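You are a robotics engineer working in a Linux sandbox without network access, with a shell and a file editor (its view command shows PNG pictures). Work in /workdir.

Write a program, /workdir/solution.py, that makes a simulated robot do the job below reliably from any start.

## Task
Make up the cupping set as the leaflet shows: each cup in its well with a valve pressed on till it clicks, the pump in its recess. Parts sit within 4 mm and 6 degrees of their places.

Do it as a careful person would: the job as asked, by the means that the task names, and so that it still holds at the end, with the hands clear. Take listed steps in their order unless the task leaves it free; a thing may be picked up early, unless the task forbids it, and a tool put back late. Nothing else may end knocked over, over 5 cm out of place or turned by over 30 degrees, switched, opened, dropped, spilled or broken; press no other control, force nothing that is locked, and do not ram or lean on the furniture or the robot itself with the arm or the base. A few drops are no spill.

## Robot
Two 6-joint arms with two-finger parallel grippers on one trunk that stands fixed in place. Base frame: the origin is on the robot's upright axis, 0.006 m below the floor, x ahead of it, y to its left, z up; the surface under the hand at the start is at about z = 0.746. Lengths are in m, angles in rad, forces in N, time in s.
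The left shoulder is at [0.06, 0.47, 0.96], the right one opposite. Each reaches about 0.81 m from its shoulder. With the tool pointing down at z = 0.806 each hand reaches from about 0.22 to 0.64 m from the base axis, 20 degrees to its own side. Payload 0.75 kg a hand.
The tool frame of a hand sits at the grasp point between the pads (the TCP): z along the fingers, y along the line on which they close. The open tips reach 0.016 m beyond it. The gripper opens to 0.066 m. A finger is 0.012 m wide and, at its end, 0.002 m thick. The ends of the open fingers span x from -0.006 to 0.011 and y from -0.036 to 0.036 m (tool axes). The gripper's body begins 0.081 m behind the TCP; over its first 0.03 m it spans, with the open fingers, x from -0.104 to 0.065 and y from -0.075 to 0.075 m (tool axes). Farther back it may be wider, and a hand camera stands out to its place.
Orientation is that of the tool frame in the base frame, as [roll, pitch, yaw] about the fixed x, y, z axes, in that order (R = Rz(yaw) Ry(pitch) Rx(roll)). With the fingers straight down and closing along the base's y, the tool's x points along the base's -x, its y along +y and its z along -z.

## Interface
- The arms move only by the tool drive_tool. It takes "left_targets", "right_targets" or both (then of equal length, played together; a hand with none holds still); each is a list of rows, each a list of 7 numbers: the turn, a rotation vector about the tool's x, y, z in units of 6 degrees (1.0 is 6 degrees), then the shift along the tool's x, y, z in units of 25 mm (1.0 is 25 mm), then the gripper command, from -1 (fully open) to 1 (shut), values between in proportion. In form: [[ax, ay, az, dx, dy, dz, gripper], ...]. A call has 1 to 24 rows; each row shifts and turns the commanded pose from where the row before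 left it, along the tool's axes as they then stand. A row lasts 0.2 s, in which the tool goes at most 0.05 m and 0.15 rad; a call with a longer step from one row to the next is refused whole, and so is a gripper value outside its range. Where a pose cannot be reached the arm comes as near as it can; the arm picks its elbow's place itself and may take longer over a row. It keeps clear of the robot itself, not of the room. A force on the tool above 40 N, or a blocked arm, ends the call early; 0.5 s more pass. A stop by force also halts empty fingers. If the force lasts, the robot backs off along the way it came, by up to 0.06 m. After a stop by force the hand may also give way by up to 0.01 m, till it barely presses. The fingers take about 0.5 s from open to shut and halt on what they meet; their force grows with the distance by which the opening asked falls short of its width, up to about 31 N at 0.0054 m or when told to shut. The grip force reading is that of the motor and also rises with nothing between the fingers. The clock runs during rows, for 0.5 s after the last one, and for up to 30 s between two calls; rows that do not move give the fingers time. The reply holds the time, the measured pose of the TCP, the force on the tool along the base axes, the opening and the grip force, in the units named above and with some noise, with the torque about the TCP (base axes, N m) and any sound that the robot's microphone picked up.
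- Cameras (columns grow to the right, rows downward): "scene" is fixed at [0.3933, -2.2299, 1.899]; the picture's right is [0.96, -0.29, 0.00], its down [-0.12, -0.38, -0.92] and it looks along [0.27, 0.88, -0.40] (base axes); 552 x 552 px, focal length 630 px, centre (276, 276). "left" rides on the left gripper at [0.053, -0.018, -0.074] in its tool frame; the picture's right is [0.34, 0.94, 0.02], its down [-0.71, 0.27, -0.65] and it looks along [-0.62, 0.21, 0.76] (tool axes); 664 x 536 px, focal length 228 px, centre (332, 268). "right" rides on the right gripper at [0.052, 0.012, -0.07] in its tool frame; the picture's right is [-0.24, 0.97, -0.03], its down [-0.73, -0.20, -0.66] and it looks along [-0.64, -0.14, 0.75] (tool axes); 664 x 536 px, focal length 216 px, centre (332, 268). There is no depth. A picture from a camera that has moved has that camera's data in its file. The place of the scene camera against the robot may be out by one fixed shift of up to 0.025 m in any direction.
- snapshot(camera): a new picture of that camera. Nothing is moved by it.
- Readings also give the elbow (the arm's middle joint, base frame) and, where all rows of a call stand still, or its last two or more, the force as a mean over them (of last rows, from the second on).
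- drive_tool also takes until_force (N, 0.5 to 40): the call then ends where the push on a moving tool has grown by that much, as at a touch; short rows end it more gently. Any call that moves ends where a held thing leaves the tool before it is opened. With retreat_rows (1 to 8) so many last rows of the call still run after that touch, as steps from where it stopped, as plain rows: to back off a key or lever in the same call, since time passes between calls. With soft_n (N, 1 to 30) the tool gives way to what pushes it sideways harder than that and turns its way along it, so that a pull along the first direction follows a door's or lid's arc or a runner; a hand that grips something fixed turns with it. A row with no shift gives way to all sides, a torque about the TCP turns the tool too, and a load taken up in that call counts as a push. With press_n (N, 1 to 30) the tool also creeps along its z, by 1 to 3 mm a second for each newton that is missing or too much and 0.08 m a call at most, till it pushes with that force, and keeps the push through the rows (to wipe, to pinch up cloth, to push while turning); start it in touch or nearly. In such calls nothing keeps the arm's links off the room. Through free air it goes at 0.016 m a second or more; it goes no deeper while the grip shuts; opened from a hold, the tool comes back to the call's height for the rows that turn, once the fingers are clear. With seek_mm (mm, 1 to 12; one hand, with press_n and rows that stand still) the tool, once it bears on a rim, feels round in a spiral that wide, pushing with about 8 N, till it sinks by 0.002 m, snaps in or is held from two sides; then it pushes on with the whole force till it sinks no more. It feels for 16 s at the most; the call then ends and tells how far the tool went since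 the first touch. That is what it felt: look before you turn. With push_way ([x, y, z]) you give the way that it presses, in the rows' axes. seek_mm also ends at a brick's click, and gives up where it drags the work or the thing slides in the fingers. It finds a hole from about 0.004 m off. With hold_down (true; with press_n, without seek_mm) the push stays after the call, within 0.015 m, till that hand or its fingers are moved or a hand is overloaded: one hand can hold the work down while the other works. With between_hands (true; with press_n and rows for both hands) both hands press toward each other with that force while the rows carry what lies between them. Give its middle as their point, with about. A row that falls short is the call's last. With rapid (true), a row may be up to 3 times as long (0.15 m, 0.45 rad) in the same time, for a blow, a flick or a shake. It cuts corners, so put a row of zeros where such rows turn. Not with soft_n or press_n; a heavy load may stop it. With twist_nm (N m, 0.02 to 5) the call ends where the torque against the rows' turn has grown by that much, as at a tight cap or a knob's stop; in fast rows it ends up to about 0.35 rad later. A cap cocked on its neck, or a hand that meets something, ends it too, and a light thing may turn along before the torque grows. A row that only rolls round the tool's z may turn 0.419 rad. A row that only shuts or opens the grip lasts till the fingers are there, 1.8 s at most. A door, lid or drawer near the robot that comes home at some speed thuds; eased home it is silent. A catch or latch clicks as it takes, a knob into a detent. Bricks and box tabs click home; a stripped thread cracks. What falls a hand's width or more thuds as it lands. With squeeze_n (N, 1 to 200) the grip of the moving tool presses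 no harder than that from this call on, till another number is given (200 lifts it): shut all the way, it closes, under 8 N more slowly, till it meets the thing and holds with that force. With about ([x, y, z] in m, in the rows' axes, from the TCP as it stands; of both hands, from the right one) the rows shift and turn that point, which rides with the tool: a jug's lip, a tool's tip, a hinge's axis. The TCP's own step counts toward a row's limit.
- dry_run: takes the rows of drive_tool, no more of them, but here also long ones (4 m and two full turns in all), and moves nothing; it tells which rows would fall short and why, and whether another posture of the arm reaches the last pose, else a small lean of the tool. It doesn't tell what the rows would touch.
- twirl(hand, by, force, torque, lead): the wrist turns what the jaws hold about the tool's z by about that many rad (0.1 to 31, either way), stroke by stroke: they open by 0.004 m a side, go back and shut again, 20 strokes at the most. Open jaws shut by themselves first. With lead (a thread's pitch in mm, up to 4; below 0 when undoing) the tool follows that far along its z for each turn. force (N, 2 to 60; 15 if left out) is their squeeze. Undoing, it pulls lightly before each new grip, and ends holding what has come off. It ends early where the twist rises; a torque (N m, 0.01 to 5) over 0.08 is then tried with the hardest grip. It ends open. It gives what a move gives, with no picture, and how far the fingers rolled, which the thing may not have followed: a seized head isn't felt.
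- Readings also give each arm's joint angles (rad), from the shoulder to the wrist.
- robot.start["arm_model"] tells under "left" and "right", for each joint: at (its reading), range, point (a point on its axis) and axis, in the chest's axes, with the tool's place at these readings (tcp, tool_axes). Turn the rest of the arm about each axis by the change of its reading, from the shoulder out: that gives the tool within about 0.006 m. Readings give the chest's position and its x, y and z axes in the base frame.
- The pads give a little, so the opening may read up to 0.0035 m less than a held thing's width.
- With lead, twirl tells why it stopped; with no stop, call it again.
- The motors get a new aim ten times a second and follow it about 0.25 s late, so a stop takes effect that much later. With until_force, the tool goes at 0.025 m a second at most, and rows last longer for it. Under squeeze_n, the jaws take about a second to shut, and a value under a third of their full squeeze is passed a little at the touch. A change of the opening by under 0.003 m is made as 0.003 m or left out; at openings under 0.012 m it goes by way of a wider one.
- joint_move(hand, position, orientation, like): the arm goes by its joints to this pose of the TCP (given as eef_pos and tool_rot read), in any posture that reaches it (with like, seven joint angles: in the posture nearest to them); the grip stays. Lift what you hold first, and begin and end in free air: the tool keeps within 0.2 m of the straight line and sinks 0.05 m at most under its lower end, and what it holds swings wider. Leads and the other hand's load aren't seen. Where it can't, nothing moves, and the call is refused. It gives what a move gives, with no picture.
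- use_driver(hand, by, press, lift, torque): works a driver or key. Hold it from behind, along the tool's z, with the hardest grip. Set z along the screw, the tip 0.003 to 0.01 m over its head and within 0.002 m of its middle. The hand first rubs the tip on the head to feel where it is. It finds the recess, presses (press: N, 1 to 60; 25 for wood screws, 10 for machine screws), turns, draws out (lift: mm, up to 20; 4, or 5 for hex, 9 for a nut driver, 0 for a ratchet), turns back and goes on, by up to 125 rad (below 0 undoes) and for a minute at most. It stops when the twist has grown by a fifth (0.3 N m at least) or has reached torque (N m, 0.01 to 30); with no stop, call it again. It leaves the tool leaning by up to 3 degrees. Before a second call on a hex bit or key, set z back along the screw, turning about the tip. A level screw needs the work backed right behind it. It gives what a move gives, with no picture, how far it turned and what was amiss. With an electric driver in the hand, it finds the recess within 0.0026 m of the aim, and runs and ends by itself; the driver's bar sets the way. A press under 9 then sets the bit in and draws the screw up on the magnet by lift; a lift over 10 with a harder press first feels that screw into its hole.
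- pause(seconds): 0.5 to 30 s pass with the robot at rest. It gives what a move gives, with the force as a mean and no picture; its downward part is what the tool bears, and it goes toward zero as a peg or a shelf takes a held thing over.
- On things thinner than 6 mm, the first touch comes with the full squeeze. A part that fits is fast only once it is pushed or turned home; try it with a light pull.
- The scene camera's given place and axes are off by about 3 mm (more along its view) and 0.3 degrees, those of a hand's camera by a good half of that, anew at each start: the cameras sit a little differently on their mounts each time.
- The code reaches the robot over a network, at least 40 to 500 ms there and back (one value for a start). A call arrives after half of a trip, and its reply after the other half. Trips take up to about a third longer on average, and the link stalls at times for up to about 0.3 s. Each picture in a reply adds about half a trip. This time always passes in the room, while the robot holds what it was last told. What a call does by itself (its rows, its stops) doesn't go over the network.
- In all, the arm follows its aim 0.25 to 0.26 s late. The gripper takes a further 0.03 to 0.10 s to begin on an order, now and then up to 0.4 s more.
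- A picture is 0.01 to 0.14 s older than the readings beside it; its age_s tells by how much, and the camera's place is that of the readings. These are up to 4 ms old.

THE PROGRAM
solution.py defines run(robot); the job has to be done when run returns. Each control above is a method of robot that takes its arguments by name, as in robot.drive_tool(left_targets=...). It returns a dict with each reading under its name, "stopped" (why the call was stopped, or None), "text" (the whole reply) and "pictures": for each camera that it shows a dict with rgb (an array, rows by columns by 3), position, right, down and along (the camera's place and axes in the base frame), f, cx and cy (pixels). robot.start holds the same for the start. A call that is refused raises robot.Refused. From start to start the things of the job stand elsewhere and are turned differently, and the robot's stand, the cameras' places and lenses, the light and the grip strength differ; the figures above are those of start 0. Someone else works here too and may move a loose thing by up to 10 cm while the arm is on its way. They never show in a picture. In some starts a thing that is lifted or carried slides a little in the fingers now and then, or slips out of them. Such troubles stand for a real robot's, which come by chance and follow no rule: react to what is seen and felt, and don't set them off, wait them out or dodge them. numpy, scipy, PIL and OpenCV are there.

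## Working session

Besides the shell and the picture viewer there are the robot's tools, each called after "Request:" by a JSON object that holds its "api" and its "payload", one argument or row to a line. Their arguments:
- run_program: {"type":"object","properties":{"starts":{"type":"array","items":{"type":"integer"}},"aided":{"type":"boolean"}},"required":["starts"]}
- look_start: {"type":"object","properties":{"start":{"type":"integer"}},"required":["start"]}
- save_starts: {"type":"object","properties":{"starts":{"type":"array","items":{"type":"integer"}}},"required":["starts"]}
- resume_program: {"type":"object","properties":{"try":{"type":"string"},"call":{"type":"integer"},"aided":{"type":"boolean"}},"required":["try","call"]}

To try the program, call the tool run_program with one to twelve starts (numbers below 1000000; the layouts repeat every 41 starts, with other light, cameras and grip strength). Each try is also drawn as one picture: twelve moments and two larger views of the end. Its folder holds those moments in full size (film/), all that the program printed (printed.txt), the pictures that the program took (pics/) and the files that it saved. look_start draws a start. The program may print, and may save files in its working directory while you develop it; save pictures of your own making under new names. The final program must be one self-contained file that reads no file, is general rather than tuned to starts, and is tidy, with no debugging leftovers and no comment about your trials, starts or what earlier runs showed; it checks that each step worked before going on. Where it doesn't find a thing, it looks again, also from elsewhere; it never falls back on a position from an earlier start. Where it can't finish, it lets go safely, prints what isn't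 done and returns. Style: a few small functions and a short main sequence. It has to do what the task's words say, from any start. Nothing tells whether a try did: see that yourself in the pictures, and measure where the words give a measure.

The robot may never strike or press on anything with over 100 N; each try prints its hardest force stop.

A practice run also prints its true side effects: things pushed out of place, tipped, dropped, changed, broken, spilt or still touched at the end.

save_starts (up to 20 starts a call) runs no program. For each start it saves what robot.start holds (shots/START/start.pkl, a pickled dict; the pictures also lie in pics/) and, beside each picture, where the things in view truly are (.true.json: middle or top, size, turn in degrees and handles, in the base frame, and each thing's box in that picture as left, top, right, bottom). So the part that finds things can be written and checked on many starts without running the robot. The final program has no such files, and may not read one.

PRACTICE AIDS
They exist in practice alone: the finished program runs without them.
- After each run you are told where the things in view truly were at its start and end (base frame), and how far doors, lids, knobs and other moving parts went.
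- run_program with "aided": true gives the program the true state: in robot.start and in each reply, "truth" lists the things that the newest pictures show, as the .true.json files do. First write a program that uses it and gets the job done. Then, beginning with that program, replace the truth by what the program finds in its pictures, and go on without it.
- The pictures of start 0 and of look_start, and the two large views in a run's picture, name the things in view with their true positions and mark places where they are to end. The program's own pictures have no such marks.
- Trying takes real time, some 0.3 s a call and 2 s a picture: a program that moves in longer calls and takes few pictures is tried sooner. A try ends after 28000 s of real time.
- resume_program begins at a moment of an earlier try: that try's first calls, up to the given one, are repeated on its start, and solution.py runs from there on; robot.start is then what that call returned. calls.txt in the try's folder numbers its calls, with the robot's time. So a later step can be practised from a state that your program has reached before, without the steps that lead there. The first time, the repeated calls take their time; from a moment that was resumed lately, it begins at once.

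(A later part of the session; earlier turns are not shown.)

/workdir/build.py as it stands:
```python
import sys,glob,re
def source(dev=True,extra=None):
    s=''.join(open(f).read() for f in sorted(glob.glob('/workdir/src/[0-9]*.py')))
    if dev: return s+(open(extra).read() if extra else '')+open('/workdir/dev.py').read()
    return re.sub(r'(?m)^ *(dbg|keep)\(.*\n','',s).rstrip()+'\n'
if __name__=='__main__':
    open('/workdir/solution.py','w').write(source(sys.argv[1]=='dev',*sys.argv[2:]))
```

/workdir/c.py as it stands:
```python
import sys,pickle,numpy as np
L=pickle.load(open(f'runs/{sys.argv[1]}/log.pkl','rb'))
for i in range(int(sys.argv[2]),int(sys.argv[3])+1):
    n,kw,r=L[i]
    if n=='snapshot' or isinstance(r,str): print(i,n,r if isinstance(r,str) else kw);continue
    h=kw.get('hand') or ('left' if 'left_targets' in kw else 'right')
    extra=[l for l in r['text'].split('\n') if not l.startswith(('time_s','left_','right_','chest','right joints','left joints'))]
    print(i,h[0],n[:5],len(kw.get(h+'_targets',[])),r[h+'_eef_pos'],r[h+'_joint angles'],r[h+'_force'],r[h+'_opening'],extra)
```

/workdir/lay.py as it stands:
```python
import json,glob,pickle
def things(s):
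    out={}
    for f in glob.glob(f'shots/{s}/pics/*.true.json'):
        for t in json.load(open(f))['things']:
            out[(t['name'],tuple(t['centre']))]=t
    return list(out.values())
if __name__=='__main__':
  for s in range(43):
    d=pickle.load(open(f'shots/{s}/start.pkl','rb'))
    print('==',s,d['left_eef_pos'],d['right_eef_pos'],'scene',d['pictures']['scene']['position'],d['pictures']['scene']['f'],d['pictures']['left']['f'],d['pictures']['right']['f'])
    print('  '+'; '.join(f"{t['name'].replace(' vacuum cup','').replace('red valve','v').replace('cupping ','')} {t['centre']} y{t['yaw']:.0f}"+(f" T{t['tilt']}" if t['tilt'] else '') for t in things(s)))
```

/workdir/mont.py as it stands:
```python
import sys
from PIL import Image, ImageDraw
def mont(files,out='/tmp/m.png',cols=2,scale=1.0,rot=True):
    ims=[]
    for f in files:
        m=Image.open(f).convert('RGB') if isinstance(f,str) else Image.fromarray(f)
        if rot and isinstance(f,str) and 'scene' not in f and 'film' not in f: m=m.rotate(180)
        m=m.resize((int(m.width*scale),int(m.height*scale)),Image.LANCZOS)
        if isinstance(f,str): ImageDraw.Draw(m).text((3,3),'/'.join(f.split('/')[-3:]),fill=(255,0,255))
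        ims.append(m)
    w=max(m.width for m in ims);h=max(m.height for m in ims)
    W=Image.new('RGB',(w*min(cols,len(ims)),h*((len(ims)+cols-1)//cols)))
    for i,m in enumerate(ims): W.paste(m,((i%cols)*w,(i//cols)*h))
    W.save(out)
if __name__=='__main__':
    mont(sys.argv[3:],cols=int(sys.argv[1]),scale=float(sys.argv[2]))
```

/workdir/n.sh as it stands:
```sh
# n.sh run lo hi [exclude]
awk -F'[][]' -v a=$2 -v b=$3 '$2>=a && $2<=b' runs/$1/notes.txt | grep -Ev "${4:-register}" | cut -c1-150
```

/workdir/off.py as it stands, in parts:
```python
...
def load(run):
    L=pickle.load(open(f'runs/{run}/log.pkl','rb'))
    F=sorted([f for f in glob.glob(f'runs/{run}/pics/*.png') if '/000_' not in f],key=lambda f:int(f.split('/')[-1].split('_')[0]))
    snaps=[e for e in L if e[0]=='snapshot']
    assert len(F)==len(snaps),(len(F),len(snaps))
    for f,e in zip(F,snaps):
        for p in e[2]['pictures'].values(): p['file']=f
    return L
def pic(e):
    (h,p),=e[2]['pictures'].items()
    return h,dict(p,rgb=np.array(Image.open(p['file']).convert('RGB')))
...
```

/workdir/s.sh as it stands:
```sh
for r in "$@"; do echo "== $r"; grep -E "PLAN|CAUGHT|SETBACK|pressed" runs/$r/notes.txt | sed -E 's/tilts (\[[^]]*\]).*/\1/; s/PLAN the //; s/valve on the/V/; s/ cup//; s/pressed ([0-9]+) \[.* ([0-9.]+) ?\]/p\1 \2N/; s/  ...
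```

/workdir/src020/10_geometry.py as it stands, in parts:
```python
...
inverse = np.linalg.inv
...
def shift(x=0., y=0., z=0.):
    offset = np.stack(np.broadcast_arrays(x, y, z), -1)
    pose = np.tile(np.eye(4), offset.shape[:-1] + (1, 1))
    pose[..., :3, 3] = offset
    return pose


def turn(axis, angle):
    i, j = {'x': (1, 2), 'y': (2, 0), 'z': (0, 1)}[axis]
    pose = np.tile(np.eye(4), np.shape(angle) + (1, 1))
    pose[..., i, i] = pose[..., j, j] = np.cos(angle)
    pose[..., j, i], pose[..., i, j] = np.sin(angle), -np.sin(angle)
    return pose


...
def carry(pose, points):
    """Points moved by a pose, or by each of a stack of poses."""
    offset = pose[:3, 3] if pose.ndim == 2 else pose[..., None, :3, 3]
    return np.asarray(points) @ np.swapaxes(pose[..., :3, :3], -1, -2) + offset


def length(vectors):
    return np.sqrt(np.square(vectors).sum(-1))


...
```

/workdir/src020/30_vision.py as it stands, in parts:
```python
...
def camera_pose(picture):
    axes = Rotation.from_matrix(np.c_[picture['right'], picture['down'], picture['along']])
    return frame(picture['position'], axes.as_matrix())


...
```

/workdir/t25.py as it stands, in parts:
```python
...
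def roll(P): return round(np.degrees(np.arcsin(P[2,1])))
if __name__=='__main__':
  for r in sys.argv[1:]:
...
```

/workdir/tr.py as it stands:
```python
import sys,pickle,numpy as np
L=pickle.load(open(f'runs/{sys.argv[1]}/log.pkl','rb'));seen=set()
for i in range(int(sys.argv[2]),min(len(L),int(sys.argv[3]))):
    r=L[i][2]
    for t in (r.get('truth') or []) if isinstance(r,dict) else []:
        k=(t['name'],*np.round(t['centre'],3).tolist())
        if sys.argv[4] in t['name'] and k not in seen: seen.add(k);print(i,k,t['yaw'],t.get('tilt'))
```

Request:
{"api": "run_program", "payload": {
  "starts": [28,25,65,17,33,9,6,7],
  "aided": true
}}

```text
start 28: the program ran to its end; ended at 1319 s after 605 calls; force stops 0; side effects: none; picture: runs/020_start28/film.png
truly, at the start (base frame, m): cupping holder middle [0.457, 0.007, 0.742], turned -78.0 degrees; broad vacuum cup middle [0.419, 0.302, 0.772], turned -136.0 degrees; large vacuum cup middle [0.344, 0.311, 0.772], turned -68.0 degrees; medium vacuum cup middle [0.393, 0.396, 0.772], turned 158.0 degrees; small vacuum cup middle [0.376, 0.233, 0.772], turned -68.0 degrees; slim vacuum cup middle [0.306, 0.367, 0.772], turned 67.0 degrees; hand pump middle [0.6, -0.255, 0.749], turned 112.0 degrees; red valve middle [0.443, -0.218, 0.751], turned 103.0 degrees; red valve middle [0.505, -0.423, 0.749], turned -18.0 degrees; red valve middle [0.474, -0.321, 0.751], turned -81.0 degrees; red valve middle [0.515, -0.329, 0.749], turned -58.0 degrees; red valve middle [0.377, -0.359, 0.739], turned 53.0 degrees; valve board middle [0.512, -0.301, 0.736], turned -77.0 degrees; vacuum cup board middle [0.386, 0.326, 0.736], turned -68.0 degrees
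truly, at the end (base frame, m): cupping holder middle [0.457, 0.007, 0.742], turned -78.0 degrees; broad vacuum cup middle [0.471, 0.127, 0.771], turned -142.0 degrees; large vacuum cup middle [0.487, 0.061, 0.771], turned -83.0 degrees; medium vacuum cup middle [0.5, -0.002, 0.771], turned -92.0 degrees; small vacuum cup middle [0.513, -0.058, 0.771], turned -111.0 degrees; slim vacuum cup middle [0.522, -0.109, 0.771], turned 3.0 degrees; hand pump middle [0.414, -0.004, 0.754], turned -77.0 degrees; red valve middle [0.513, -0.058, 0.805], turned 114.0 degrees; red valve middle [0.471, 0.127, 0.805], turned 9.0 degrees; red valve middle [0.5, -0.002, 0.805], turned 165.0 degrees; red valve middle [0.487, 0.061, 0.805], turned -146.0 degrees; red valve middle [0.522, -0.109, 0.805], turned -153.0 degrees; vacuum cup board middle [0.386, 0.326, 0.736], turned -68.0 degrees; valve board middle [0.511, -0.3, 0.736], turned -77.0 degrees
Setback: the valve is not where it was expected.
The set is made up.
cpu 102 calls 606

start 25: the program ran to its end; ended at 1446 s after 658 calls; force stops 0; side effects: none; picture: runs/020_start25/film.png
truly, at the start (base frame, m): cupping holder middle [0.545, -0.088, 0.744], turned -102.0 degrees; broad vacuum cup middle [0.656, 0.19, 0.774], turned 68.0 degrees; large vacuum cup middle [0.553, 0.239, 0.774], turned -106.0 degrees; medium vacuum cup middle [0.629, 0.285, 0.774], turned 62.0 degrees; small vacuum cup middle [0.529, 0.158, 0.774], turned -106.0 degrees; slim vacuum cup middle [0.572, 0.327, 0.774], turned 59.0 degrees; hand pump middle [0.507, -0.508, 0.757], turned -130.0 degrees; red valve middle [0.526, -0.35, 0.75], turned -84.0 degrees; red valve middle [0.545, -0.313, 0.75], turned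 -45.0 degrees; red valve middle [0.433, -0.374, 0.753], turned 73.0 degrees; red valve middle [0.412, -0.464, 0.75], turned -64.0 degrees; red valve middle [0.41, -0.506, 0.741], turned -99.0 degrees; valve board middle [0.479, -0.388, 0.737], turned -107.0 degrees
truly, at the end (base frame, m): cupping holder middle [0.545, -0.088, 0.744], turned -102.0 degrees; broad vacuum cup middle [0.608, 0.015, 0.773], turned 124.0 degrees; large vacuum cup middle [0.594, -0.053, 0.773], turned -145.0 degrees; medium vacuum cup middle [0.581, -0.115, 0.773], turned 12.0 degrees; small vacuum cup middle [0.569, -0.17, 0.773], turned -144.0 degrees; slim vacuum cup middle [0.559, -0.222, 0.773], turned 8.0 degrees; hand pump middle [0.503, -0.079, 0.756], turned -102.0 degrees; red valve middle [0.581, -0.115, 0.807], turned -142.0 degrees; red valve middle [0.594, -0.053, 0.807], turned -163.0 degrees; red valve middle [0.608, 0.015, 0.807], turned 100.0 degrees; red valve middle [0.569, -0.17, 0.807], turned -161.0 degrees; red valve middle [0.559, -0.222, 0.807], turned 93.0 degrees; valve board middle [0.479, -0.388, 0.737], turned -107.0 degrees
The set is made up.
cpu 121 calls 659

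start 65: the program ran to its end; ended at 6626 s after 2337 calls; force stops 0; side effects: none; picture: runs/020_start65/film.png
truly, at the start (base frame, m): cupping holder middle [0.393, -0.114, 0.754], turned -96.0 degrees; broad vacuum cup middle [0.446, 0.152, 0.784], turned 105.0 degrees; large vacuum cup middle [0.362, 0.197, 0.784], turned -84.0 degrees; medium vacuum cup middle [0.452, 0.276, 0.784], turned -37.0 degrees; small vacuum cup middle [0.371, 0.114, 0.784], turned -84.0 degrees; slim vacuum cup middle [0.33, 0.259, 0.784], turned 29.0 degrees; hand pump middle [0.366, -0.395, 0.767], turned 69.0 degrees; red valve middle [0.301, -0.304, 0.763], turned 85.0 degrees; red valve middle [0.296, -0.352, 0.763], turned 85.0 degrees; red valve middle [0.315, -0.415, 0.76], turned 35.0 degrees; red valve middle [0.242, -0.467, 0.751], turned -127.0 degrees; red valve middle [0.341, -0.575, 0.751], turned 14.0 degrees; vacuum cup board middle [0.407, 0.2, 0.747], turned -84.0 degrees; valve board middle [0.339, -0.404, 0.747], turned -95.0 degrees; cupping set leaflet middle [0.642, -0.226, 0.875], turned -98.0 degrees
truly, at the end (base frame, m): cupping holder middle [0.393, -0.114, 0.754], turned -96.0 degrees; broad vacuum cup middle [0.443, -0.003, 0.783], turned 95.0 degrees; large vacuum cup middle [0.438, -0.073, 0.783], turned 34.0 degrees; medium vacuum cup middle [0.644, 0.159, 0.764], turned -125.0 degrees; small vacuum cup middle [0.426, -0.194, 0.783], turned 101.0 degrees; slim vacuum cup middle [0.422, -0.243, 0.783], turned -51.0 degrees; hand pump middle [0.353, -0.425, 0.767], turned 72.0 degrees; red valve middle [0.443, -0.003, 0.817], turned -23.0 degrees; red valve middle [0.438, -0.073, 0.817], turned 109.0 degrees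; red valve middle [0.267, -0.046, 0.751], turned 1.0 degrees; red valve middle [0.269, 0.151, 0.751], turned 4.0 degrees; red valve middle [0.426, -0.194, 0.817], turned 56.0 degrees; valve board middle [0.339, -0.404, 0.747], turned -95.0 degrees; vacuum cup board middle [0.407, 0.2, 0.747], turned -84.0 degrees
Setback: the medium cup slipped out of the fingers.
Setback: no medium cup is in sight.
Setback: the medium cup is not where it was expected.
Setback: no medium cup is in sight.
Setback: no medium cup is in sight.
Setback: no medium cup is in sight.
Setback: no medium cup is in sight.
Setback: no medium cup is in sight.
Setback: the fingers do not get down beside the valve.
Setback: no medium cup is in sight.
Setback: no medium cup is in sight.
Setback: no medium cup is in sight.
Setback: no medium cup is in sight.
Setback: no medium cup is in sight.
Setback: no medium cup is in sight.
Setback: no medium cup is in sight.
^^^^^^^^^^^^^^^^^^^^^^^^^^^
RuntimeError: too many setbacks

cpu 612 calls 2338

start 17: the program ran to its end; ended at 2720 s after 1017 calls; force stops 0; side effects: vac large is still touched; picture: runs/020_start17/film.png
truly, at the start (base frame, m): cupping holder middle [0.54, 0.013, 0.758], turned -82.0 degrees; broad vacuum cup middle [0.514, 0.284, 0.788], turned 132.0 degrees; large vacuum cup middle [0.415, 0.329, 0.788], turned -81.0 degrees; medium vacuum cup middle [0.488, 0.425, 0.788], turned 122.0 degrees; small vacuum cup middle [0.427, 0.246, 0.788], turned -81.0 degrees; slim vacuum cup middle [0.389, 0.413, 0.788], turned 16.0 degrees; hand pump middle [0.611, -0.265, 0.771], turned 119.0 degrees; red valve middle [0.505, -0.2, 0.767], turned 101.0 degrees; red valve middle [0.557, -0.381, 0.764],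 turned 76.0 degrees; red valve middle [0.575, -0.413, 0.758], turned 178.0 degrees; red valve middle [0.496, -0.369, 0.756], turned 179.0 degrees; red valve middle [0.531, -0.32, 0.764], turned -25.0 degrees; valve board middle [0.57, -0.285, 0.752], turned -79.0 degrees; vacuum cup board middle [0.459, 0.334, 0.752], turned -81.0 degrees
truly, at the end (base frame, m): cupping holder middle [0.54, 0.014, 0.758], turned -82.0 degrees; broad vacuum cup middle [0.562, 0.272, 0.787], turned 145.0 degrees; large vacuum cup middle [0.584, 0.045, 0.829], turned -114.0 degrees; medium vacuum cup middle [0.576, 0.068, 0.777], turned 134.0 degrees; small vacuum cup middle [0.592, -0.054, 0.787], turned -119.0 degrees; slim vacuum cup middle [0.598, -0.106, 0.787], turned -47.0 degrees; hand pump middle [0.611, -0.265, 0.771], turned 119.0 degrees; red valve middle [0.505, -0.2, 0.767], turned 101.0 degrees; red valve middle [0.557, -0.381, 0.764], turned 76.0 degrees; red valve middle [0.575, -0.413, 0.758], turned 178.0 degrees; red valve middle [0.496, -0.369, 0.756], turned 179.0 degrees; red valve middle [0.531, -0.32, 0.764], turned -25.0 degrees; cupping set leaflet middle [0.832, 0.052, 0.88], turned -91.0 degrees; valve board middle [0.57, -0.285, 0.752], turned -79.0 degrees; vacuum cup board middle [0.459, 0.334, 0.752], turned -81.0 degrees
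Setback: the medium cup slipped out of the fingers.
Setback: no medium cup is in sight.
Setback: the large cup does not show in the fingers.
Setback: the large cup is not where it was expected.
Setback: no broad cup is in sight.
Setback: no broad cup is in sight.
Setback: no medium cup is in sight.
Setback: no medium cup is in sight.
Setback: the fingers did not close on the large cup.
Setback: the fingers did not close on the large cup.
Setback: no broad cup is in sight.
Setback: no broad cup is in sight.
Setback: there is no way to grip the medium cup.
Setback: there is no way to grip the medium cup.
Setback: the large cup does not show in the fingers.
Setback: the large cup does not show in the fingers.
^^^^^^^^^^^^^^^^^^^^^^^^^^^
RuntimeError: too many setbacks

cpu 289 calls 1018

start 33: the program ran to its end; ended at 1211 s after 655 calls; force stops 0; side effects: none; picture: runs/020_start33/film.png
truly, at the start (base frame, m): cupping holder middle [0.45, 0.014, 0.759], turned -86.0 degrees; broad vacuum cup middle [0.457, 0.325, 0.789], turned 156.0 degrees; large vacuum cup middle [0.347, 0.343, 0.789], turned -91.0 degrees; medium vacuum cup middle [0.456, 0.4, 0.789], turned 32.0 degrees; small vacuum cup middle [0.422, 0.223, 0.789], turned 55.0 degrees; slim vacuum cup middle [0.347, 0.419, 0.789], turned 132.0 degrees; hand pump middle [0.521, -0.252, 0.77], turned 180.0 degrees; red valve middle [0.325, -0.389, 0.756], turned 119.0 degrees; red valve middle [0.437, -0.199, 0.765], turned 24.0 degrees; red valve middle [0.387, -0.287, 0.768], turned 19.0 degrees; red valve middle [0.372, -0.329, 0.765], turned 29.0 degrees; red valve middle [0.456, -0.347, 0.765], turned -173.0 degrees; vacuum cup board middle [0.392, 0.341, 0.752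], turned -91.0 degrees; valve board middle [0.426, -0.288, 0.752], turned -87.0 degrees; cupping set leaflet middle [0.725, 0.051, 0.881], turned -84.0 degrees
truly, at the end (base frame, m): cupping holder middle [0.45, 0.014, 0.759], turned -86.0 degrees; broad vacuum cup middle [0.482, 0.132, 0.788], turned 137.0 degrees; large vacuum cup middle [0.487, 0.063, 0.788], turned -112.0 degrees; medium vacuum cup middle [0.49, 0.0, 0.788], turned 135.0 degrees; small vacuum cup middle [0.495, -0.058, 0.788], turned -141.0 degrees; slim vacuum cup middle [0.5, -0.109, 0.788], turned 55.0 degrees; hand pump middle [0.406, 0.011, 0.771], turned -86.0 degrees; red valve middle [0.482, 0.132, 0.822], turned 154.0 degrees; red valve middle [0.5, -0.109, 0.822], turned -154.0 degrees; red valve middle [0.49, 0.0, 0.822], turned 156.0 degrees; red valve middle [0.495, -0.058, 0.822], turned -125.0 degrees; red valve middle [0.487, 0.063, 0.822], turned 153.0 degrees; vacuum cup board middle [0.392, 0.341, 0.752], turned -91.0 degrees; valve board middle [0.426, -0.288, 0.752], turned -87.0 degrees
Setback: the valve on the slim cup does not go in.
The set is made up.
cpu 94 calls 656

start 9: the program ran to its end; ended at 1210 s after 559 calls; force stops 0; side effects: none; picture: runs/020_start9/film.png
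truly, at the start (base frame, m): cupping holder middle [0.412, -0.049, 0.746], turned -84.0 degrees; broad vacuum cup middle [0.377, 0.248, 0.776], turned 14.0 degrees; large vacuum cup middle [0.304, 0.263, 0.776], turned -83.0 degrees; medium vacuum cup middle [0.389, 0.336, 0.776], turned -139.0 degrees; small vacuum cup middle [0.427, 0.168, 0.776], turned 115.0 degrees; slim vacuum cup middle [0.269, 0.352, 0.776], turned -132.0 degrees; hand pump middle [0.438, -0.352, 0.759], turned 94.0 degrees; red valve middle [0.417, -0.241, 0.752], turned 125.0 degrees; red valve middle [0.384, -0.453, 0.752], turned 170.0 degrees; red valve middle [0.391, -0.363, 0.755], turned -62.0 degrees; red valve middle [0.401, -0.395, 0.755], turned 106.0 degrees; red valve middle [0.454, -0.521, 0.743], turned 46.0 degrees; vacuum cup board middle [0.349, 0.267, 0.739], turned -83.0 degrees; valve board middle [0.422, -0.359, 0.739], turned -83.0 degrees; cupping set leaflet middle [0.701, -0.148, 0.868], turned -72.0 degrees
truly, at the end (base frame, m): cupping holder middle [0.412, -0.05, 0.746], turned -84.0 degrees; broad vacuum cup middle [0.44, 0.07, 0.775], turned 2.0 degrees; large vacuum cup middle [0.447, -0.001, 0.775], turned -93.0 degrees; medium vacuum cup middle [0.453, -0.063, 0.775], turned 22.0 degrees; small vacuum cup middle [0.459, -0.12, 0.775], turned 45.0 degrees; slim vacuum cup middle [0.466, -0.17, 0.775], turned 139.0 degrees; hand pump middle [0.368, -0.054, 0.758], turned -85.0 degrees; red valve middle [0.459, -0.12, 0.809], turned -130.0 degrees; red valve middle [0.466, -0.17, 0.809], turned -106.0 degrees; red valve middle [0.447, -0.001, 0.809], turned 11.0 degrees; red valve middle [0.453, -0.063, 0.809], turned 141.0 degrees; red valve middle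 [0.44, 0.07, 0.809], turned -92.0 degrees; valve board middle [0.422, -0.359, 0.739], turned -83.0 degrees; vacuum cup board middle [0.349, 0.267, 0.739], turned -83.0 degrees
The set is made up.
cpu 92 calls 560

start 6: the program ran to its end; ended at 1442 s after 653 calls; force stops 0; side effects: none; picture: runs/020_start6/film.png
truly, at the start (base frame, m): cupping holder middle [0.494, -0.194, 0.749], turned -100.0 degrees; broad vacuum cup middle [0.486, 0.161, 0.779], turned 120.0 degrees; large vacuum cup middle [0.57, 0.085, 0.779], turned -30.0 degrees; medium vacuum cup middle [0.587, 0.161, 0.779], turned 112.0 degrees; small vacuum cup middle [0.552, 0.028, 0.779], turned -146.0 degrees; slim vacuum cup middle [0.483, 0.24, 0.779], turned 43.0 degrees; hand pump middle [0.433, -0.472, 0.762], turned 83.0 degrees; red valve middle [0.357, -0.388, 0.758], turned 85.0 degrees; red valve middle [0.353, -0.436, 0.758], turned 85.0 degrees; red valve middle [0.312, -0.465, 0.746], turned -100.0 degrees; red valve middle [0.335, -0.506, 0.758], turned -38.0 degrees; red valve middle [0.403, -0.621, 0.746], turned -9.0 degrees; valve board middle [0.397, -0.487, 0.742], turned -95.0 degrees; cupping set leaflet middle [0.787, -0.356, 0.87], turned -95.0 degrees
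truly, at the end (base frame, m): cupping holder middle [0.493, -0.194, 0.749], turned -100.0 degrees; broad vacuum cup middle [0.552, -0.088, 0.778], turned 71.0 degrees; large vacuum cup middle [0.541, -0.157, 0.778], turned -70.0 degrees; medium vacuum cup middle [0.528, -0.22, 0.778], turned 60.0 degrees; small vacuum cup middle [0.52, -0.276, 0.778], turned -75.0 degrees; slim vacuum cup middle [0.509, -0.326, 0.778], turned -24.0 degrees; hand pump middle [0.45, -0.187, 0.761], turned -100.0 degrees; red valve middle [0.541, -0.157, 0.812], turned 104.0 degrees; red valve middle [0.528, -0.22, 0.812], turned 103.0 degrees; red valve middle [0.52, -0.276, 0.812], turned 124.0 degrees; red valve middle [0.552, -0.088, 0.812], turned -144.0 degrees; valve board middle [0.399, -0.487, 0.742], turned -95.0 degrees
Setback: the large cup is not where it was expected.
Setback: the medium cup is not where it was expected.
The set is made up.
cpu 120 calls 654

start 7: the program ran to its end; ended at 2457 s after 1105 calls; force stops 0; side effects: none; picture: runs/020_start7/film.png
truly, at the start (base frame, m): cupping holder middle [0.527, 0.001, 0.75], turned -91.0 degrees; broad vacuum cup middle [0.554, 0.295, 0.78], turned 133.0 degrees; large vacuum cup middle [0.514, 0.367, 0.78], turned 70.0 degrees; medium vacuum cup middle [0.447, 0.37, 0.78], turned 48.0 degrees; small vacuum cup middle [0.563, 0.215, 0.78], turned -8.0 degrees; slim vacuum cup middle [0.444, 0.424, 0.78], turned 108.0 degrees; hand pump middle [0.522, -0.329, 0.763], turned 77.0 degrees; red valve middle [0.4, -0.341, 0.747], turned -88.0 degrees; red valve middle [0.534, -0.443, 0.748], turned 10.0 degrees; red valve middle [0.542, -0.209, 0.757], turned 14.0 degrees; red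 valve middle [0.477, -0.374, 0.757], turned 145.0 degrees; red valve middle [0.439, -0.403, 0.757], turned -130.0 degrees; valve board middle [0.497, -0.313, 0.744], turned -90.0 degrees
truly, at the end (base frame, m): cupping holder middle [0.531, 0.002, 0.75], turned -91.0 degrees; broad vacuum cup middle [0.572, 0.115, 0.779], turned 117.0 degrees; large vacuum cup middle [0.572, 0.046, 0.779], turned -168.0 degrees; medium vacuum cup middle [0.57, -0.016, 0.779], turned 8.0 degrees; small vacuum cup middle [0.569, -0.074, 0.779], turned -55.0 degrees; slim vacuum cup middle [0.568, -0.127, 0.779], turned 37.0 degrees; hand pump middle [0.486, 0.001, 0.762], turned -92.0 degrees; red valve middle [0.57, -0.016, 0.813], turned -123.0 degrees; red valve middle [0.568, -0.127, 0.813], turned 83.0 degrees; red valve middle [0.572, 0.115, 0.813], turned 161.0 degrees; red valve middle [0.569, -0.074, 0.813], turned -126.0 degrees; red valve middle [0.572, 0.046, 0.813], turned 155.0 degrees; valve board middle [0.497, -0.314, 0.744], turned -90.0 degrees; vacuum cup board middle [0.516, 0.322, 0.744], turned -88.0 degrees
Setback: the valve is not where it was expected.
The set is made up.
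cpu 241 calls 1106
```

```bash
cd /workdir && grep -E "PLAN|SETBACK|found" runs/020_start65/notes.txt | sed -n '12,22p' | cut -c1-130; python3 tr.py 020_start65 60 400 "medium" | tr '\n' ';' | sed "s/('medium vacuum cup', //g"; echo; echo; grep -E "PLAN|SETBACK|found" runs/020_start17/notes.txt | sed -n '12,42p' | cut -c1-130; python3 tr.py 020_start17 150 400 "medium" | tr '\n' ';' | sed "s/('medium vacuum cup', //g"
```

```text
[47] found small cup 0.97 [372. 114.4 754.4] [0.0, -0.01, 1.0]
[47] found large cup 0.96 [364.9 197.4 753.9] [-0.01, 0.0, 1.0]
[47] found slim cup 0.96 [334.3 259.5 754.3] [-0.0, 0.0, 1.0]
[47] found broad cup 0.94 [447.7 150.2 753.7] [0.01, -0.01, 1.0]
[53] PLAN the broad cup 0.01 left final 0.056 tilts [14, 14] [450.1 148.2 790. ] [448.3 -7.7 790.9]
[85] PLAN the large cup 0.43 left final 0.05 tilts [28, 28] [364. 196.5 790.3] [438.7 -75.6 791.3]
[120] PLAN the medium cup 0.54 left relay 0.044 tilts [-21, -21] [460.4 271.6 787.3] [272.3 13.1 780.5]
[130] SETBACK the medium cup slipped out of the fingers
[181] SETBACK no medium cup is in sight
[238] PLAN the small cup 0.35 right final 0.038 tilts [28, 28] [374.4 113.1 790. ] [ 423.9 -195.7 791.3]
[327] PLAN the slim cup 0.54 left relay 0.032 tilts [-21, -21] [337.4 254.9 787.7] [272.3 13.1 780.5]
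60 0.452, 0.276, 0.784) -37.0 0;126 0.452, 0.277, 0.784) -37.0 0;127 0.453, 0.277, 0.832) -37.0 0;128 0.638, 0.163, 0.77) -103.0 85;129 0.644, 0.159, 0.764) -125.0 91;

[48] found valve 0.95 [ 555.6 -375.6 764.6] [0.97, -0.25, -0.01]
[48] found valve 0.95 [ 536.5 -327.9 762.8] [0.42, 0.91, 0.04]
[54] found medium cup 0.92 [496.1 429.1 754.9] [0.02, -0.01, 1.0]
[54] found large cup 0.91 [422.4 333.3 755.2] [-0.0, -0.01, 1.0]
[54] found broad cup 0.87 [522.7 287. 754.8] [0.0, 0.0, 1.0]
[60] found slim cup 0.95 [396.6 417.2 757.2] [0.0, -0.0, 1.0]
[60] found small cup 0.93 [430.8 245.5 752.9] [0.07, 0.08, 0.99]
[60] found large cup 0.91 [422.4 333.2 755. ] [-0.0, -0.0, 1.0]
[60] found medium cup 0.9 [494.5 428.3 755.2] [0.03, 0.01, 1.0]
[60] found broad cup 0.88 [522.6 286.9 755.1] [-0.0, 0.0, 1.0]
[66] PLAN the medium cup 0.44 left final 0.044 tilts [42, 42] [497.2 427.2 790.3] [590.8 4.8 792.5]
[82] SETBACK the medium cup slipped out of the fingers
[134] SETBACK no medium cup is in sight
[191] PLAN the small cup 0.52 left relay 0.038 tilts [-21, -21] [440.9 245.7 789.2] [409.8 116.1 781.7]
[261] PLAN the small cup 0.02 right final 0.038 tilts [35, 35] [405.3 122.2 783.6] [599.5 -52.8 792.6]
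[306] found medium cup 0.73 [553.6 67.1 798.4] [0.8, 0.19, -0.57]
[312] PLAN the large cup 0.73 left final 0.05 tilts [28, 28] [421.9 331.9 791.6] [583.2 66.9 792.5]
[333] SETBACK the large cup does not show in the fingers
[352] SETBACK the large cup is not where it was expected
[362] found slim cup 0.98 [396.4 419. 755.6] [0.02, -0.04, 1.0]
[368] found slim cup 0.96 [397.5 417.2 757. ] [0.0, -0.01, 1.0]
[368] found medium cup 0.79 [269.5 323.4 784.6] [0.94, -0.18, -0.3]
[368] found large cup 0.69 [581.4 87.3 782.8] [-0.44, -0.89, 0.09]
[374] found slim cup 0.87 [396.2 417.9 754.3] [0.01, -0.0, 1.0]
[374] found medium cup 0.79 [269.5 323.4 784.6] [0.94, -0.18, -0.3]
[382] found slim cup 0.87 [396.2 417.9 754.3] [0.01, -0.0, 1.0]
[382] found medium cup 0.77 [577.9 89.5 782.2] [-0.46, -0.87, 0.14]
[382] found large cup 0.74 [267.9 324.2 777.8] [0.96, -0.19, -0.21]
[388] found slim cup 0.87 [396.2 417.9 754.3] [0.01, -0.0, 1.0]
[388] found large cup 0.76 [555.8 278.6 756.1] [0.41, -0.0, 0.91]
[393] found slim cup 0.87 [396.2 417.9 754.3] [0.01, -0.0, 1.0]
150 0.57, 0.07, 0.779) 85.0 126;323 0.573, 0.057, 0.778) 74.0 121;325 0.571, 0.059, 0.781) 88.0 116;330 0.571, 0.063, 0.779) 92.0 121;331 0.569, 0.068, 0.779) 102.0 125;334 0.569, 0.069, 0.779) 101.0 125;
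```

View /workdir/runs/020_start65/film.png

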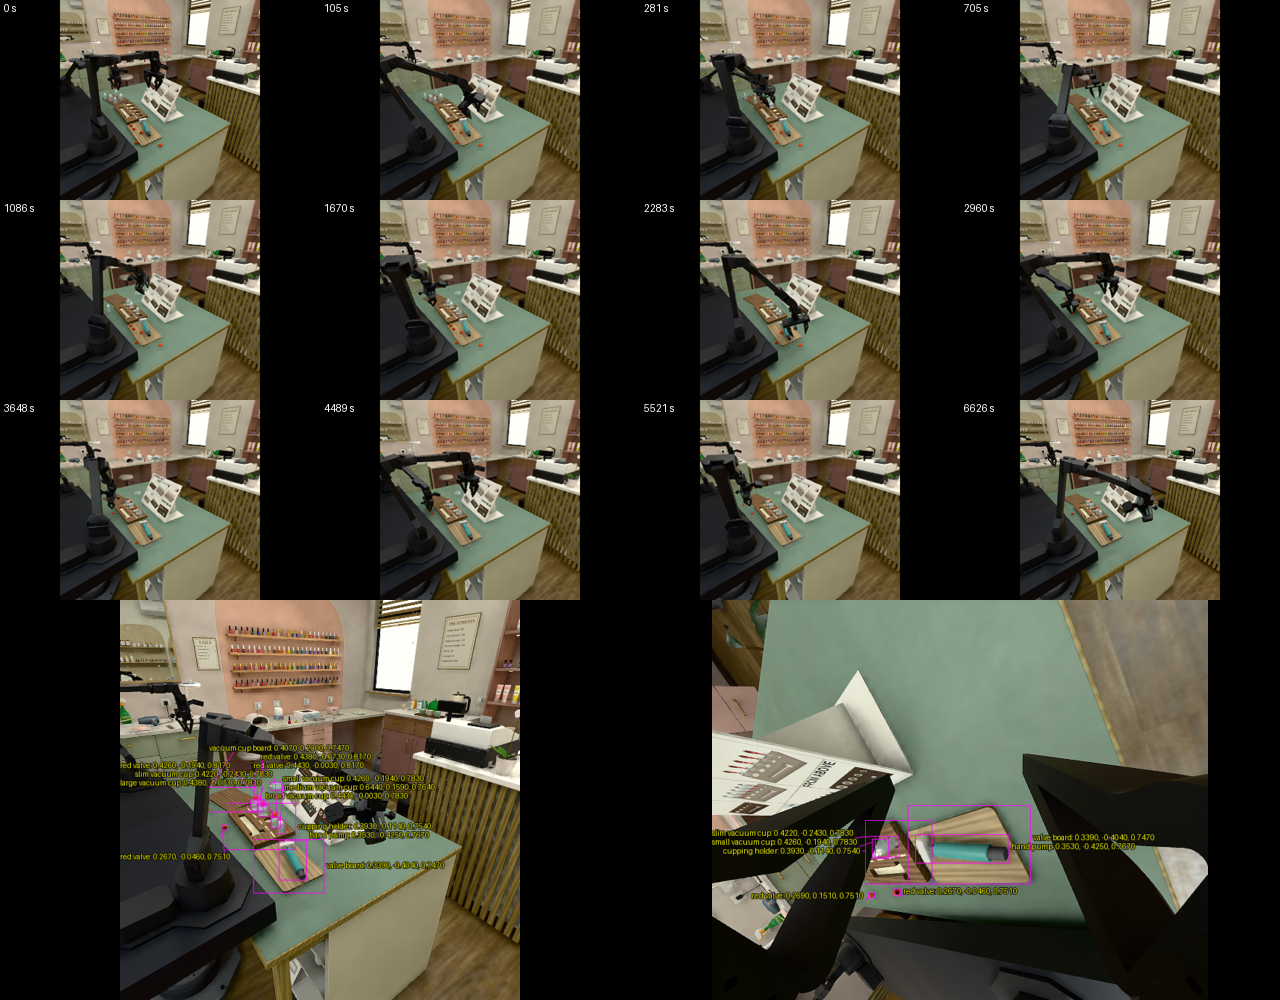

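```bash
cd /workdir && cat > t26.py <<'E'
import sys
from off import *
def crops(run,name,lo,hi,n,size=260,r=70):
    L=load(run);out=[]
    for i,e in enumerate(L):
        if e[0]=='snapshot' and lo<=i<=hi:
            T=[t for t in e[2].get('truth') or [] if name in t['name']]
            if not T: continue
            h,p=pic(e);s=carry(inverse(camera_pose(p)),T[0]['centre']);px=s[:2]/s[2]*p['f']+[p['cx'],p['cy']]
            im=cv2.resize(cv2.getRectSubPix(p['rgb'],(2*r,2*r),tuple(map(float,px))),(size,size),interpolation=cv2.INTER_CUBIC);cv2.putText(im,f'{i} {length(s):.2f}',(3,14),0,.5,(255,0,0),1);out.append((length(s),im))
    return [o[1] for o in sorted(out,key=first)[:n]]
if __name__=='__main__':
    mont(crops('020_start65','medium',131,240,10)+crops('020_start17','medium',83,190,10),cols=5)
    R=[]
    for s in range(41):
        T=lay.things(s);H=[t for t in T if 'holder' in t['name']][0];M=shift(*H['centre'])@turn('z',np.radians(H['yaw']))
        for t in T:
            if 'leaflet' in t['name']: R.append([*carry(inverse(M),t['centre'])*1000,t['yaw']-H['yaw'],*np.array(t['size'])*1000])
    R=np.array(R);print(len(R),R.min(0),R.max(0))
E
python3 t26.py; python3 tr.py 020_start17 66 90 "medium" | tr '\n' ';' | sed "s/('medium vacuum cup', //g"; python3 c.py 020_start17 74 82 | cut -c1-50,105-200;  python3 c.py 020_start65 126 130 | cut -c1-50,105-200
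```

```text
17 [-26.  244.9 121.  -15.  420.  193.  265. ] [128.7 337.3 122.   19.  420.  193.  265. ]
66 0.488, 0.425, 0.788) 122.0 0;75 0.487, 0.425, 0.788) 122.0 0;76 0.487, 0.426, 0.832) 122.0 1;77 0.504, 0.423, 0.966) 121.0 16;78 0.607, 0.072, 0.994) -45.0 18;79 0.589, -0.006, 1.031) -75.0 17;80 0.57, 0.07, 0.779) 85.0 126;74 l drive 5 [0.4893, 0.4238, 0.7954] [0.155, 1.050.0522 []
75 l drive 3 [0.4894, 0.4238, 0.7949] [0.155, 1.05.0425 []
76 l drive 8 [0.4892, 0.4252, 0.8388] [0.154, 0.98 0.0425 []
77 l drive 12 [0.504, 0.4239, 0.9707] [0.152, 0.680.0425 []
78 l drive 24 [0.6118, 0.0848, 0.9918] [0.602, 0.70.0425 []
79 l drive 8 [0.5974, 0.009, 1.0285] [0.698, 0.7210.0425 []
80 l drive 16 [0.5942, 0.0084, 0.8507] [0.702, 0.9] 0.0022 ['heard: thud', 'stopped in row 12 (left hand): the held thing left the tool; the comma
81 l drive 3 [0.5934, 0.0094, 0.8493] [0.702, 0.980.0 []
82 l drive 3 [0.5931, 0.0091, 0.8493] [0.702, 0.98.0429 []
126 l drive 3 [0.4568, 0.276, 0.7874] [0.433, 0.810418 []
127 l drive 8 [0.4575, 0.2759, 0.8351] [0.433, 0.70.0418 []
128 l drive 12 [0.4737, 0.2698, 0.9719] [0.429, 0. 0.0265 ['heard: thud', 'stopped in row 11 (left hand): the held thing left the tool; the comman
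129 l drive 3 [0.473, 0.2701, 0.9721] [0.431, 0.440.0 []
130 l drive 3 [0.473, 0.2701, 0.9721] [0.431, 0.440.042 []
```

View /tmp/m.png

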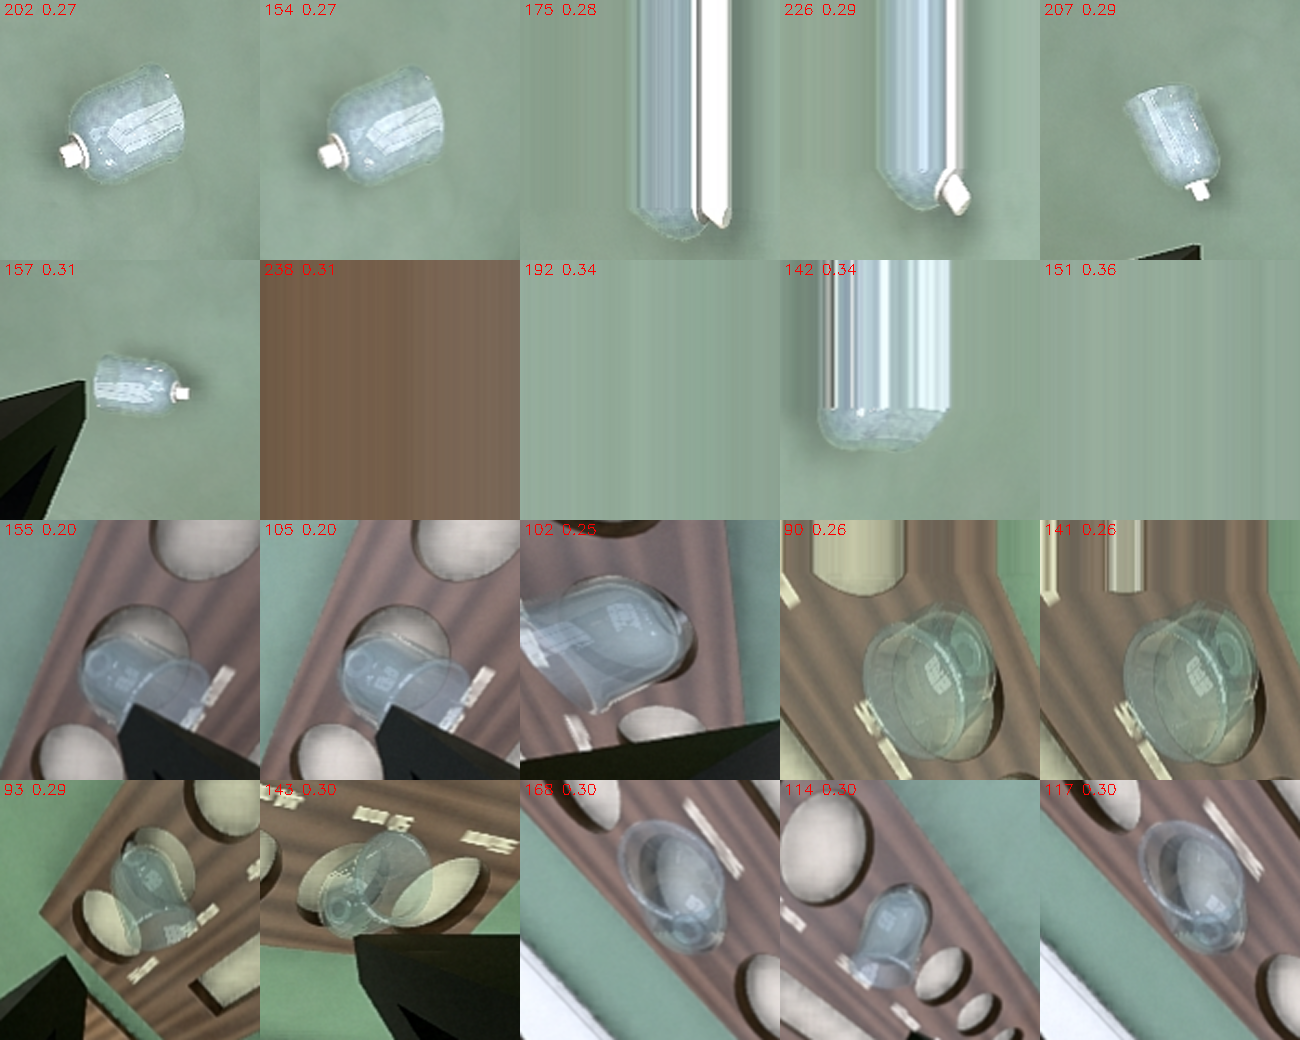

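```bash
cd /workdir && bash s.sh 020_start7 | cut -c1-1900; grep -E "pressed|CONFIRM the valve on the slim" runs/020_start6/notes.txt | cut -c1-80 | tr '\n' ';'; echo; n=$(grep "does not go in" runs/020_start33/notes.txt | sed -E 's/\[([0-9]+).*/\1/'); bash n.sh 020_start33 $((n-85)) $((n-35)) "register|CAUGHT" | cut -c1-125
```

```text
== 020_start7
[47] medium 0.5 left [42, 42];[84] large 0.35 left [28, 28];[120] small 0.83 left relay [14, 14];[141] small 0.0 right [21, 21];[173] broad 0.0 left [21, 21];[204] slim 0.77 left relay [14, 14];[225] slim 0.0 right [21, 21];[258] V medium 1.48 right relay [1, 1];[275] V medium 0.67 right [-20, 70];[301] p4 12.2N True;[314] V large 1.6 right relay [-1, -1];[333] V large 1.1 left [-20, 70];[366] p6 18.9N True;[378] V small 2.93 right relay [-6, -6];[394] V small 0.62 right [-20, 70];[423] p7 17.5N True;[437] V broad 2.07 right relay [-6, -6];[458] V broad 0.95 left [-20, 70];[490] p7 19.8N True;[502] pump 2.45 right relay [0, 1];[521] V slim 4.22 right relay [20, 0];[538] V slim 2.19 right relay [1, 1];[554] V slim 3.84 right relay [1, 1];[571] V slim 5.86 right relay [1, 1];[588] V slim 9.39 right relay [1, 1];[604] V slim 14.34 right relay [1, 1];[621] V slim 19.92 right relay [1, 1];[638] V slim 26.06 right relay [1, 1];[654] V slim 33.66 right relay [1, 1];[670] V slim 41.75 right relay [1, 1];[687] V slim 52.16 right relay [1, 1];[703] V slim 62.16 right relay [1, 1];[719] V slim 73.69 right relay [1, 1];[736] V slim 86.23 right relay [1, 1];[756] V slim 99.59 right relay [1, 1];[772] V slim 113.97 right relay [1, 1];[789] V slim 129.26 right relay [1, 1];[806] V slim 146.02 right relay [1, 1];[823] V slim 163.37 right relay [1, 1];[841] V slim 181.99 right relay [1, 1];[858] V slim 201.54 right relay [1, 1];[875] V slim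 222.25 right relay [1, 1];[891] V slim 243.5 right relay [1, 1];[907] V slim 266.07 right relay [1, 1];[923] V slim 289.67 right relay [1, 1];[940] V slim 314.36 right relay [1, 1];[957] V slim 339.44 right relay [1, 1];[973] V slim 366.24 right relay [1, 1];[989] V slim 393.31 right relay [1, 1];[1006] SETBACK the valve is not where it was expected;[1023] V slim 1.77 right [-20, 70];[1058] p7 20.6N True;[1070] pump 1.67 right [-20, -20];

[382] pressed 4 [-0.1 0.8 12.5] True;[423] pressed 5 [ 4.7 3.5 12.7] True;[464] pressed 6 [ 5.2 1.6 20.6] True;[529] pressed 6 [ 4.9 2.2 16.3] True;[601] pressed 6 [ 6.4 2.1 17.2] True;[607] CONFIRM the valve on the slim cup [1.6 0.6];[652] CONFIRM the valve on the slim cup [0.5 1.6];
[401] refine valve 0.99 1.0 [-1.7 0.3 -0.4] [0.5, 0.86, -0.0] | true [10, 4, 0] T90
[401] PLAN the valve on the slim cup 0.51 right final 0.017 tilts [-20, 70] [ 340.7 -110.8 765. ] [ 501.9 -108.9 828.6]
[403] refine valve 0.97 0.94 [-0.5 -0.6 -0.6] [0.5, 0.86, 0.06] | true [9, 4, 0] T90
[406] at pick [-0. -0.2 -0.5] [ 0.4 -0.3 1.8]
[407] shut 0.016 0.017 33.2
[415] cup [(0.58), (0.82)] [-1.3 0.2 1. ] | true [10, 6, 2] T0
[415] held [(0.86), (0.94)] 0.89 0.91 [-0.1 0.4 -0.4] [-1.7 -0.5 -0. ] | true [9, 6, 1] T0
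[419] cup [(0.54), (0.8)] [-0.9 -1. 0.2] | true [10, 6, 1] T0
[419] held [(0.85), (0.87)] 0.89 0.9 [-0.4 -0.6 -0.3] [-1.6 -0.1 -0. ] | true [9, 5, 1] T0
[421] above [ 0. 0.7 12.2] [0.69, 0.64, 1.96, -0.0, -0.69, 0.01]
[422] lowered False [ 1.8 -1.2 7. ] [-2.5 -1.5 3.3]
[425] cup [(0.5), (0.84)] [-1. -0.8 -0.1] | true [9, 6, 1] T0
[425] held [(0.82), (0.87)] 0.87 0.89 [-0.5 0. -0.1] [-3. -1.3 -0.1] | true [9, 5, 0] T1
[426] above [-0.5 -0.7 10. ] [0.69, 0.64, 1.96, 0.01, -0.68, 0.0]
[427] lowered False [0.9 0.8 7.1] [-2.4 -2.1 3.7]
[430] cup [(0.64), (0.87)] [ 0.1 -2.1 -0.1] | true [10, 5, 1] T0
[430] held [(0.81), (0.76)] 0.86 0.88 [ 0.3 -0. -0. ] [-2.3 -0.4 -0.1] | true [9, 6, 0] T1
[431] above [ 0.6 -0.5 12. ] [0.68, 0.64, 1.96, 0.0, -0.68, 0.0]
[432] lowered False [2.7 0.4 9.1] [-1.6 -2.2 4.5]
[435] cup [(0.61), (0.79)] [-0.9 0.2 -0.3] | true [9, 6, 1] T0
[435] held [(0.78), (0.74)] 0.83 0.84 [0. 0.1 0.1] [-2.2 -1.3 -0.1] | true [10, 5, 0] T1
[436] above [ 0.1 -0.3 10.5] [0.68, 0.65, 1.95, -0.0, -0.68, 0.0]
[437] lowered False [1. 0.9 7.1] [-2.6 -1.8 2.9]
[440] cup [(0.53), (0.84)] [-0.5 -1. 0. ] | true [9, 6, 1] T0
[440] held [(0.83), (0.87)] 0.87 0.88 [-0.2 -0.1 -0.1] [-1.5 -0.1 -0. ] | true [9, 5, 0] T1
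[441] above [ 0.5 -0.6 11.9] [0.69, 0.64, 1.96, 0.0, -0.68, 0.01]
[442] lowered False [0.6 1.4 7. ] [-2.3 -2.7 3.1]
[445] cup [(0.63), (0.86)] [ 0.6 -1.8 -0.2] | true [10, 5, 1] T0
[445] held [(0.85), (0.78)] 0.88 0.9 [0. 0.4 0.2] [-2.2 -0.9 -0.1] | true [9, 6, 1] T1
[447] above [-0.1 -0.2 12.4] [0.68, 0.64, 1.96, 0.01, -0.68, -0.0]
[448] lowered False [2.6 0.8 9.4] [-1.5 -1.5 4.3]
```

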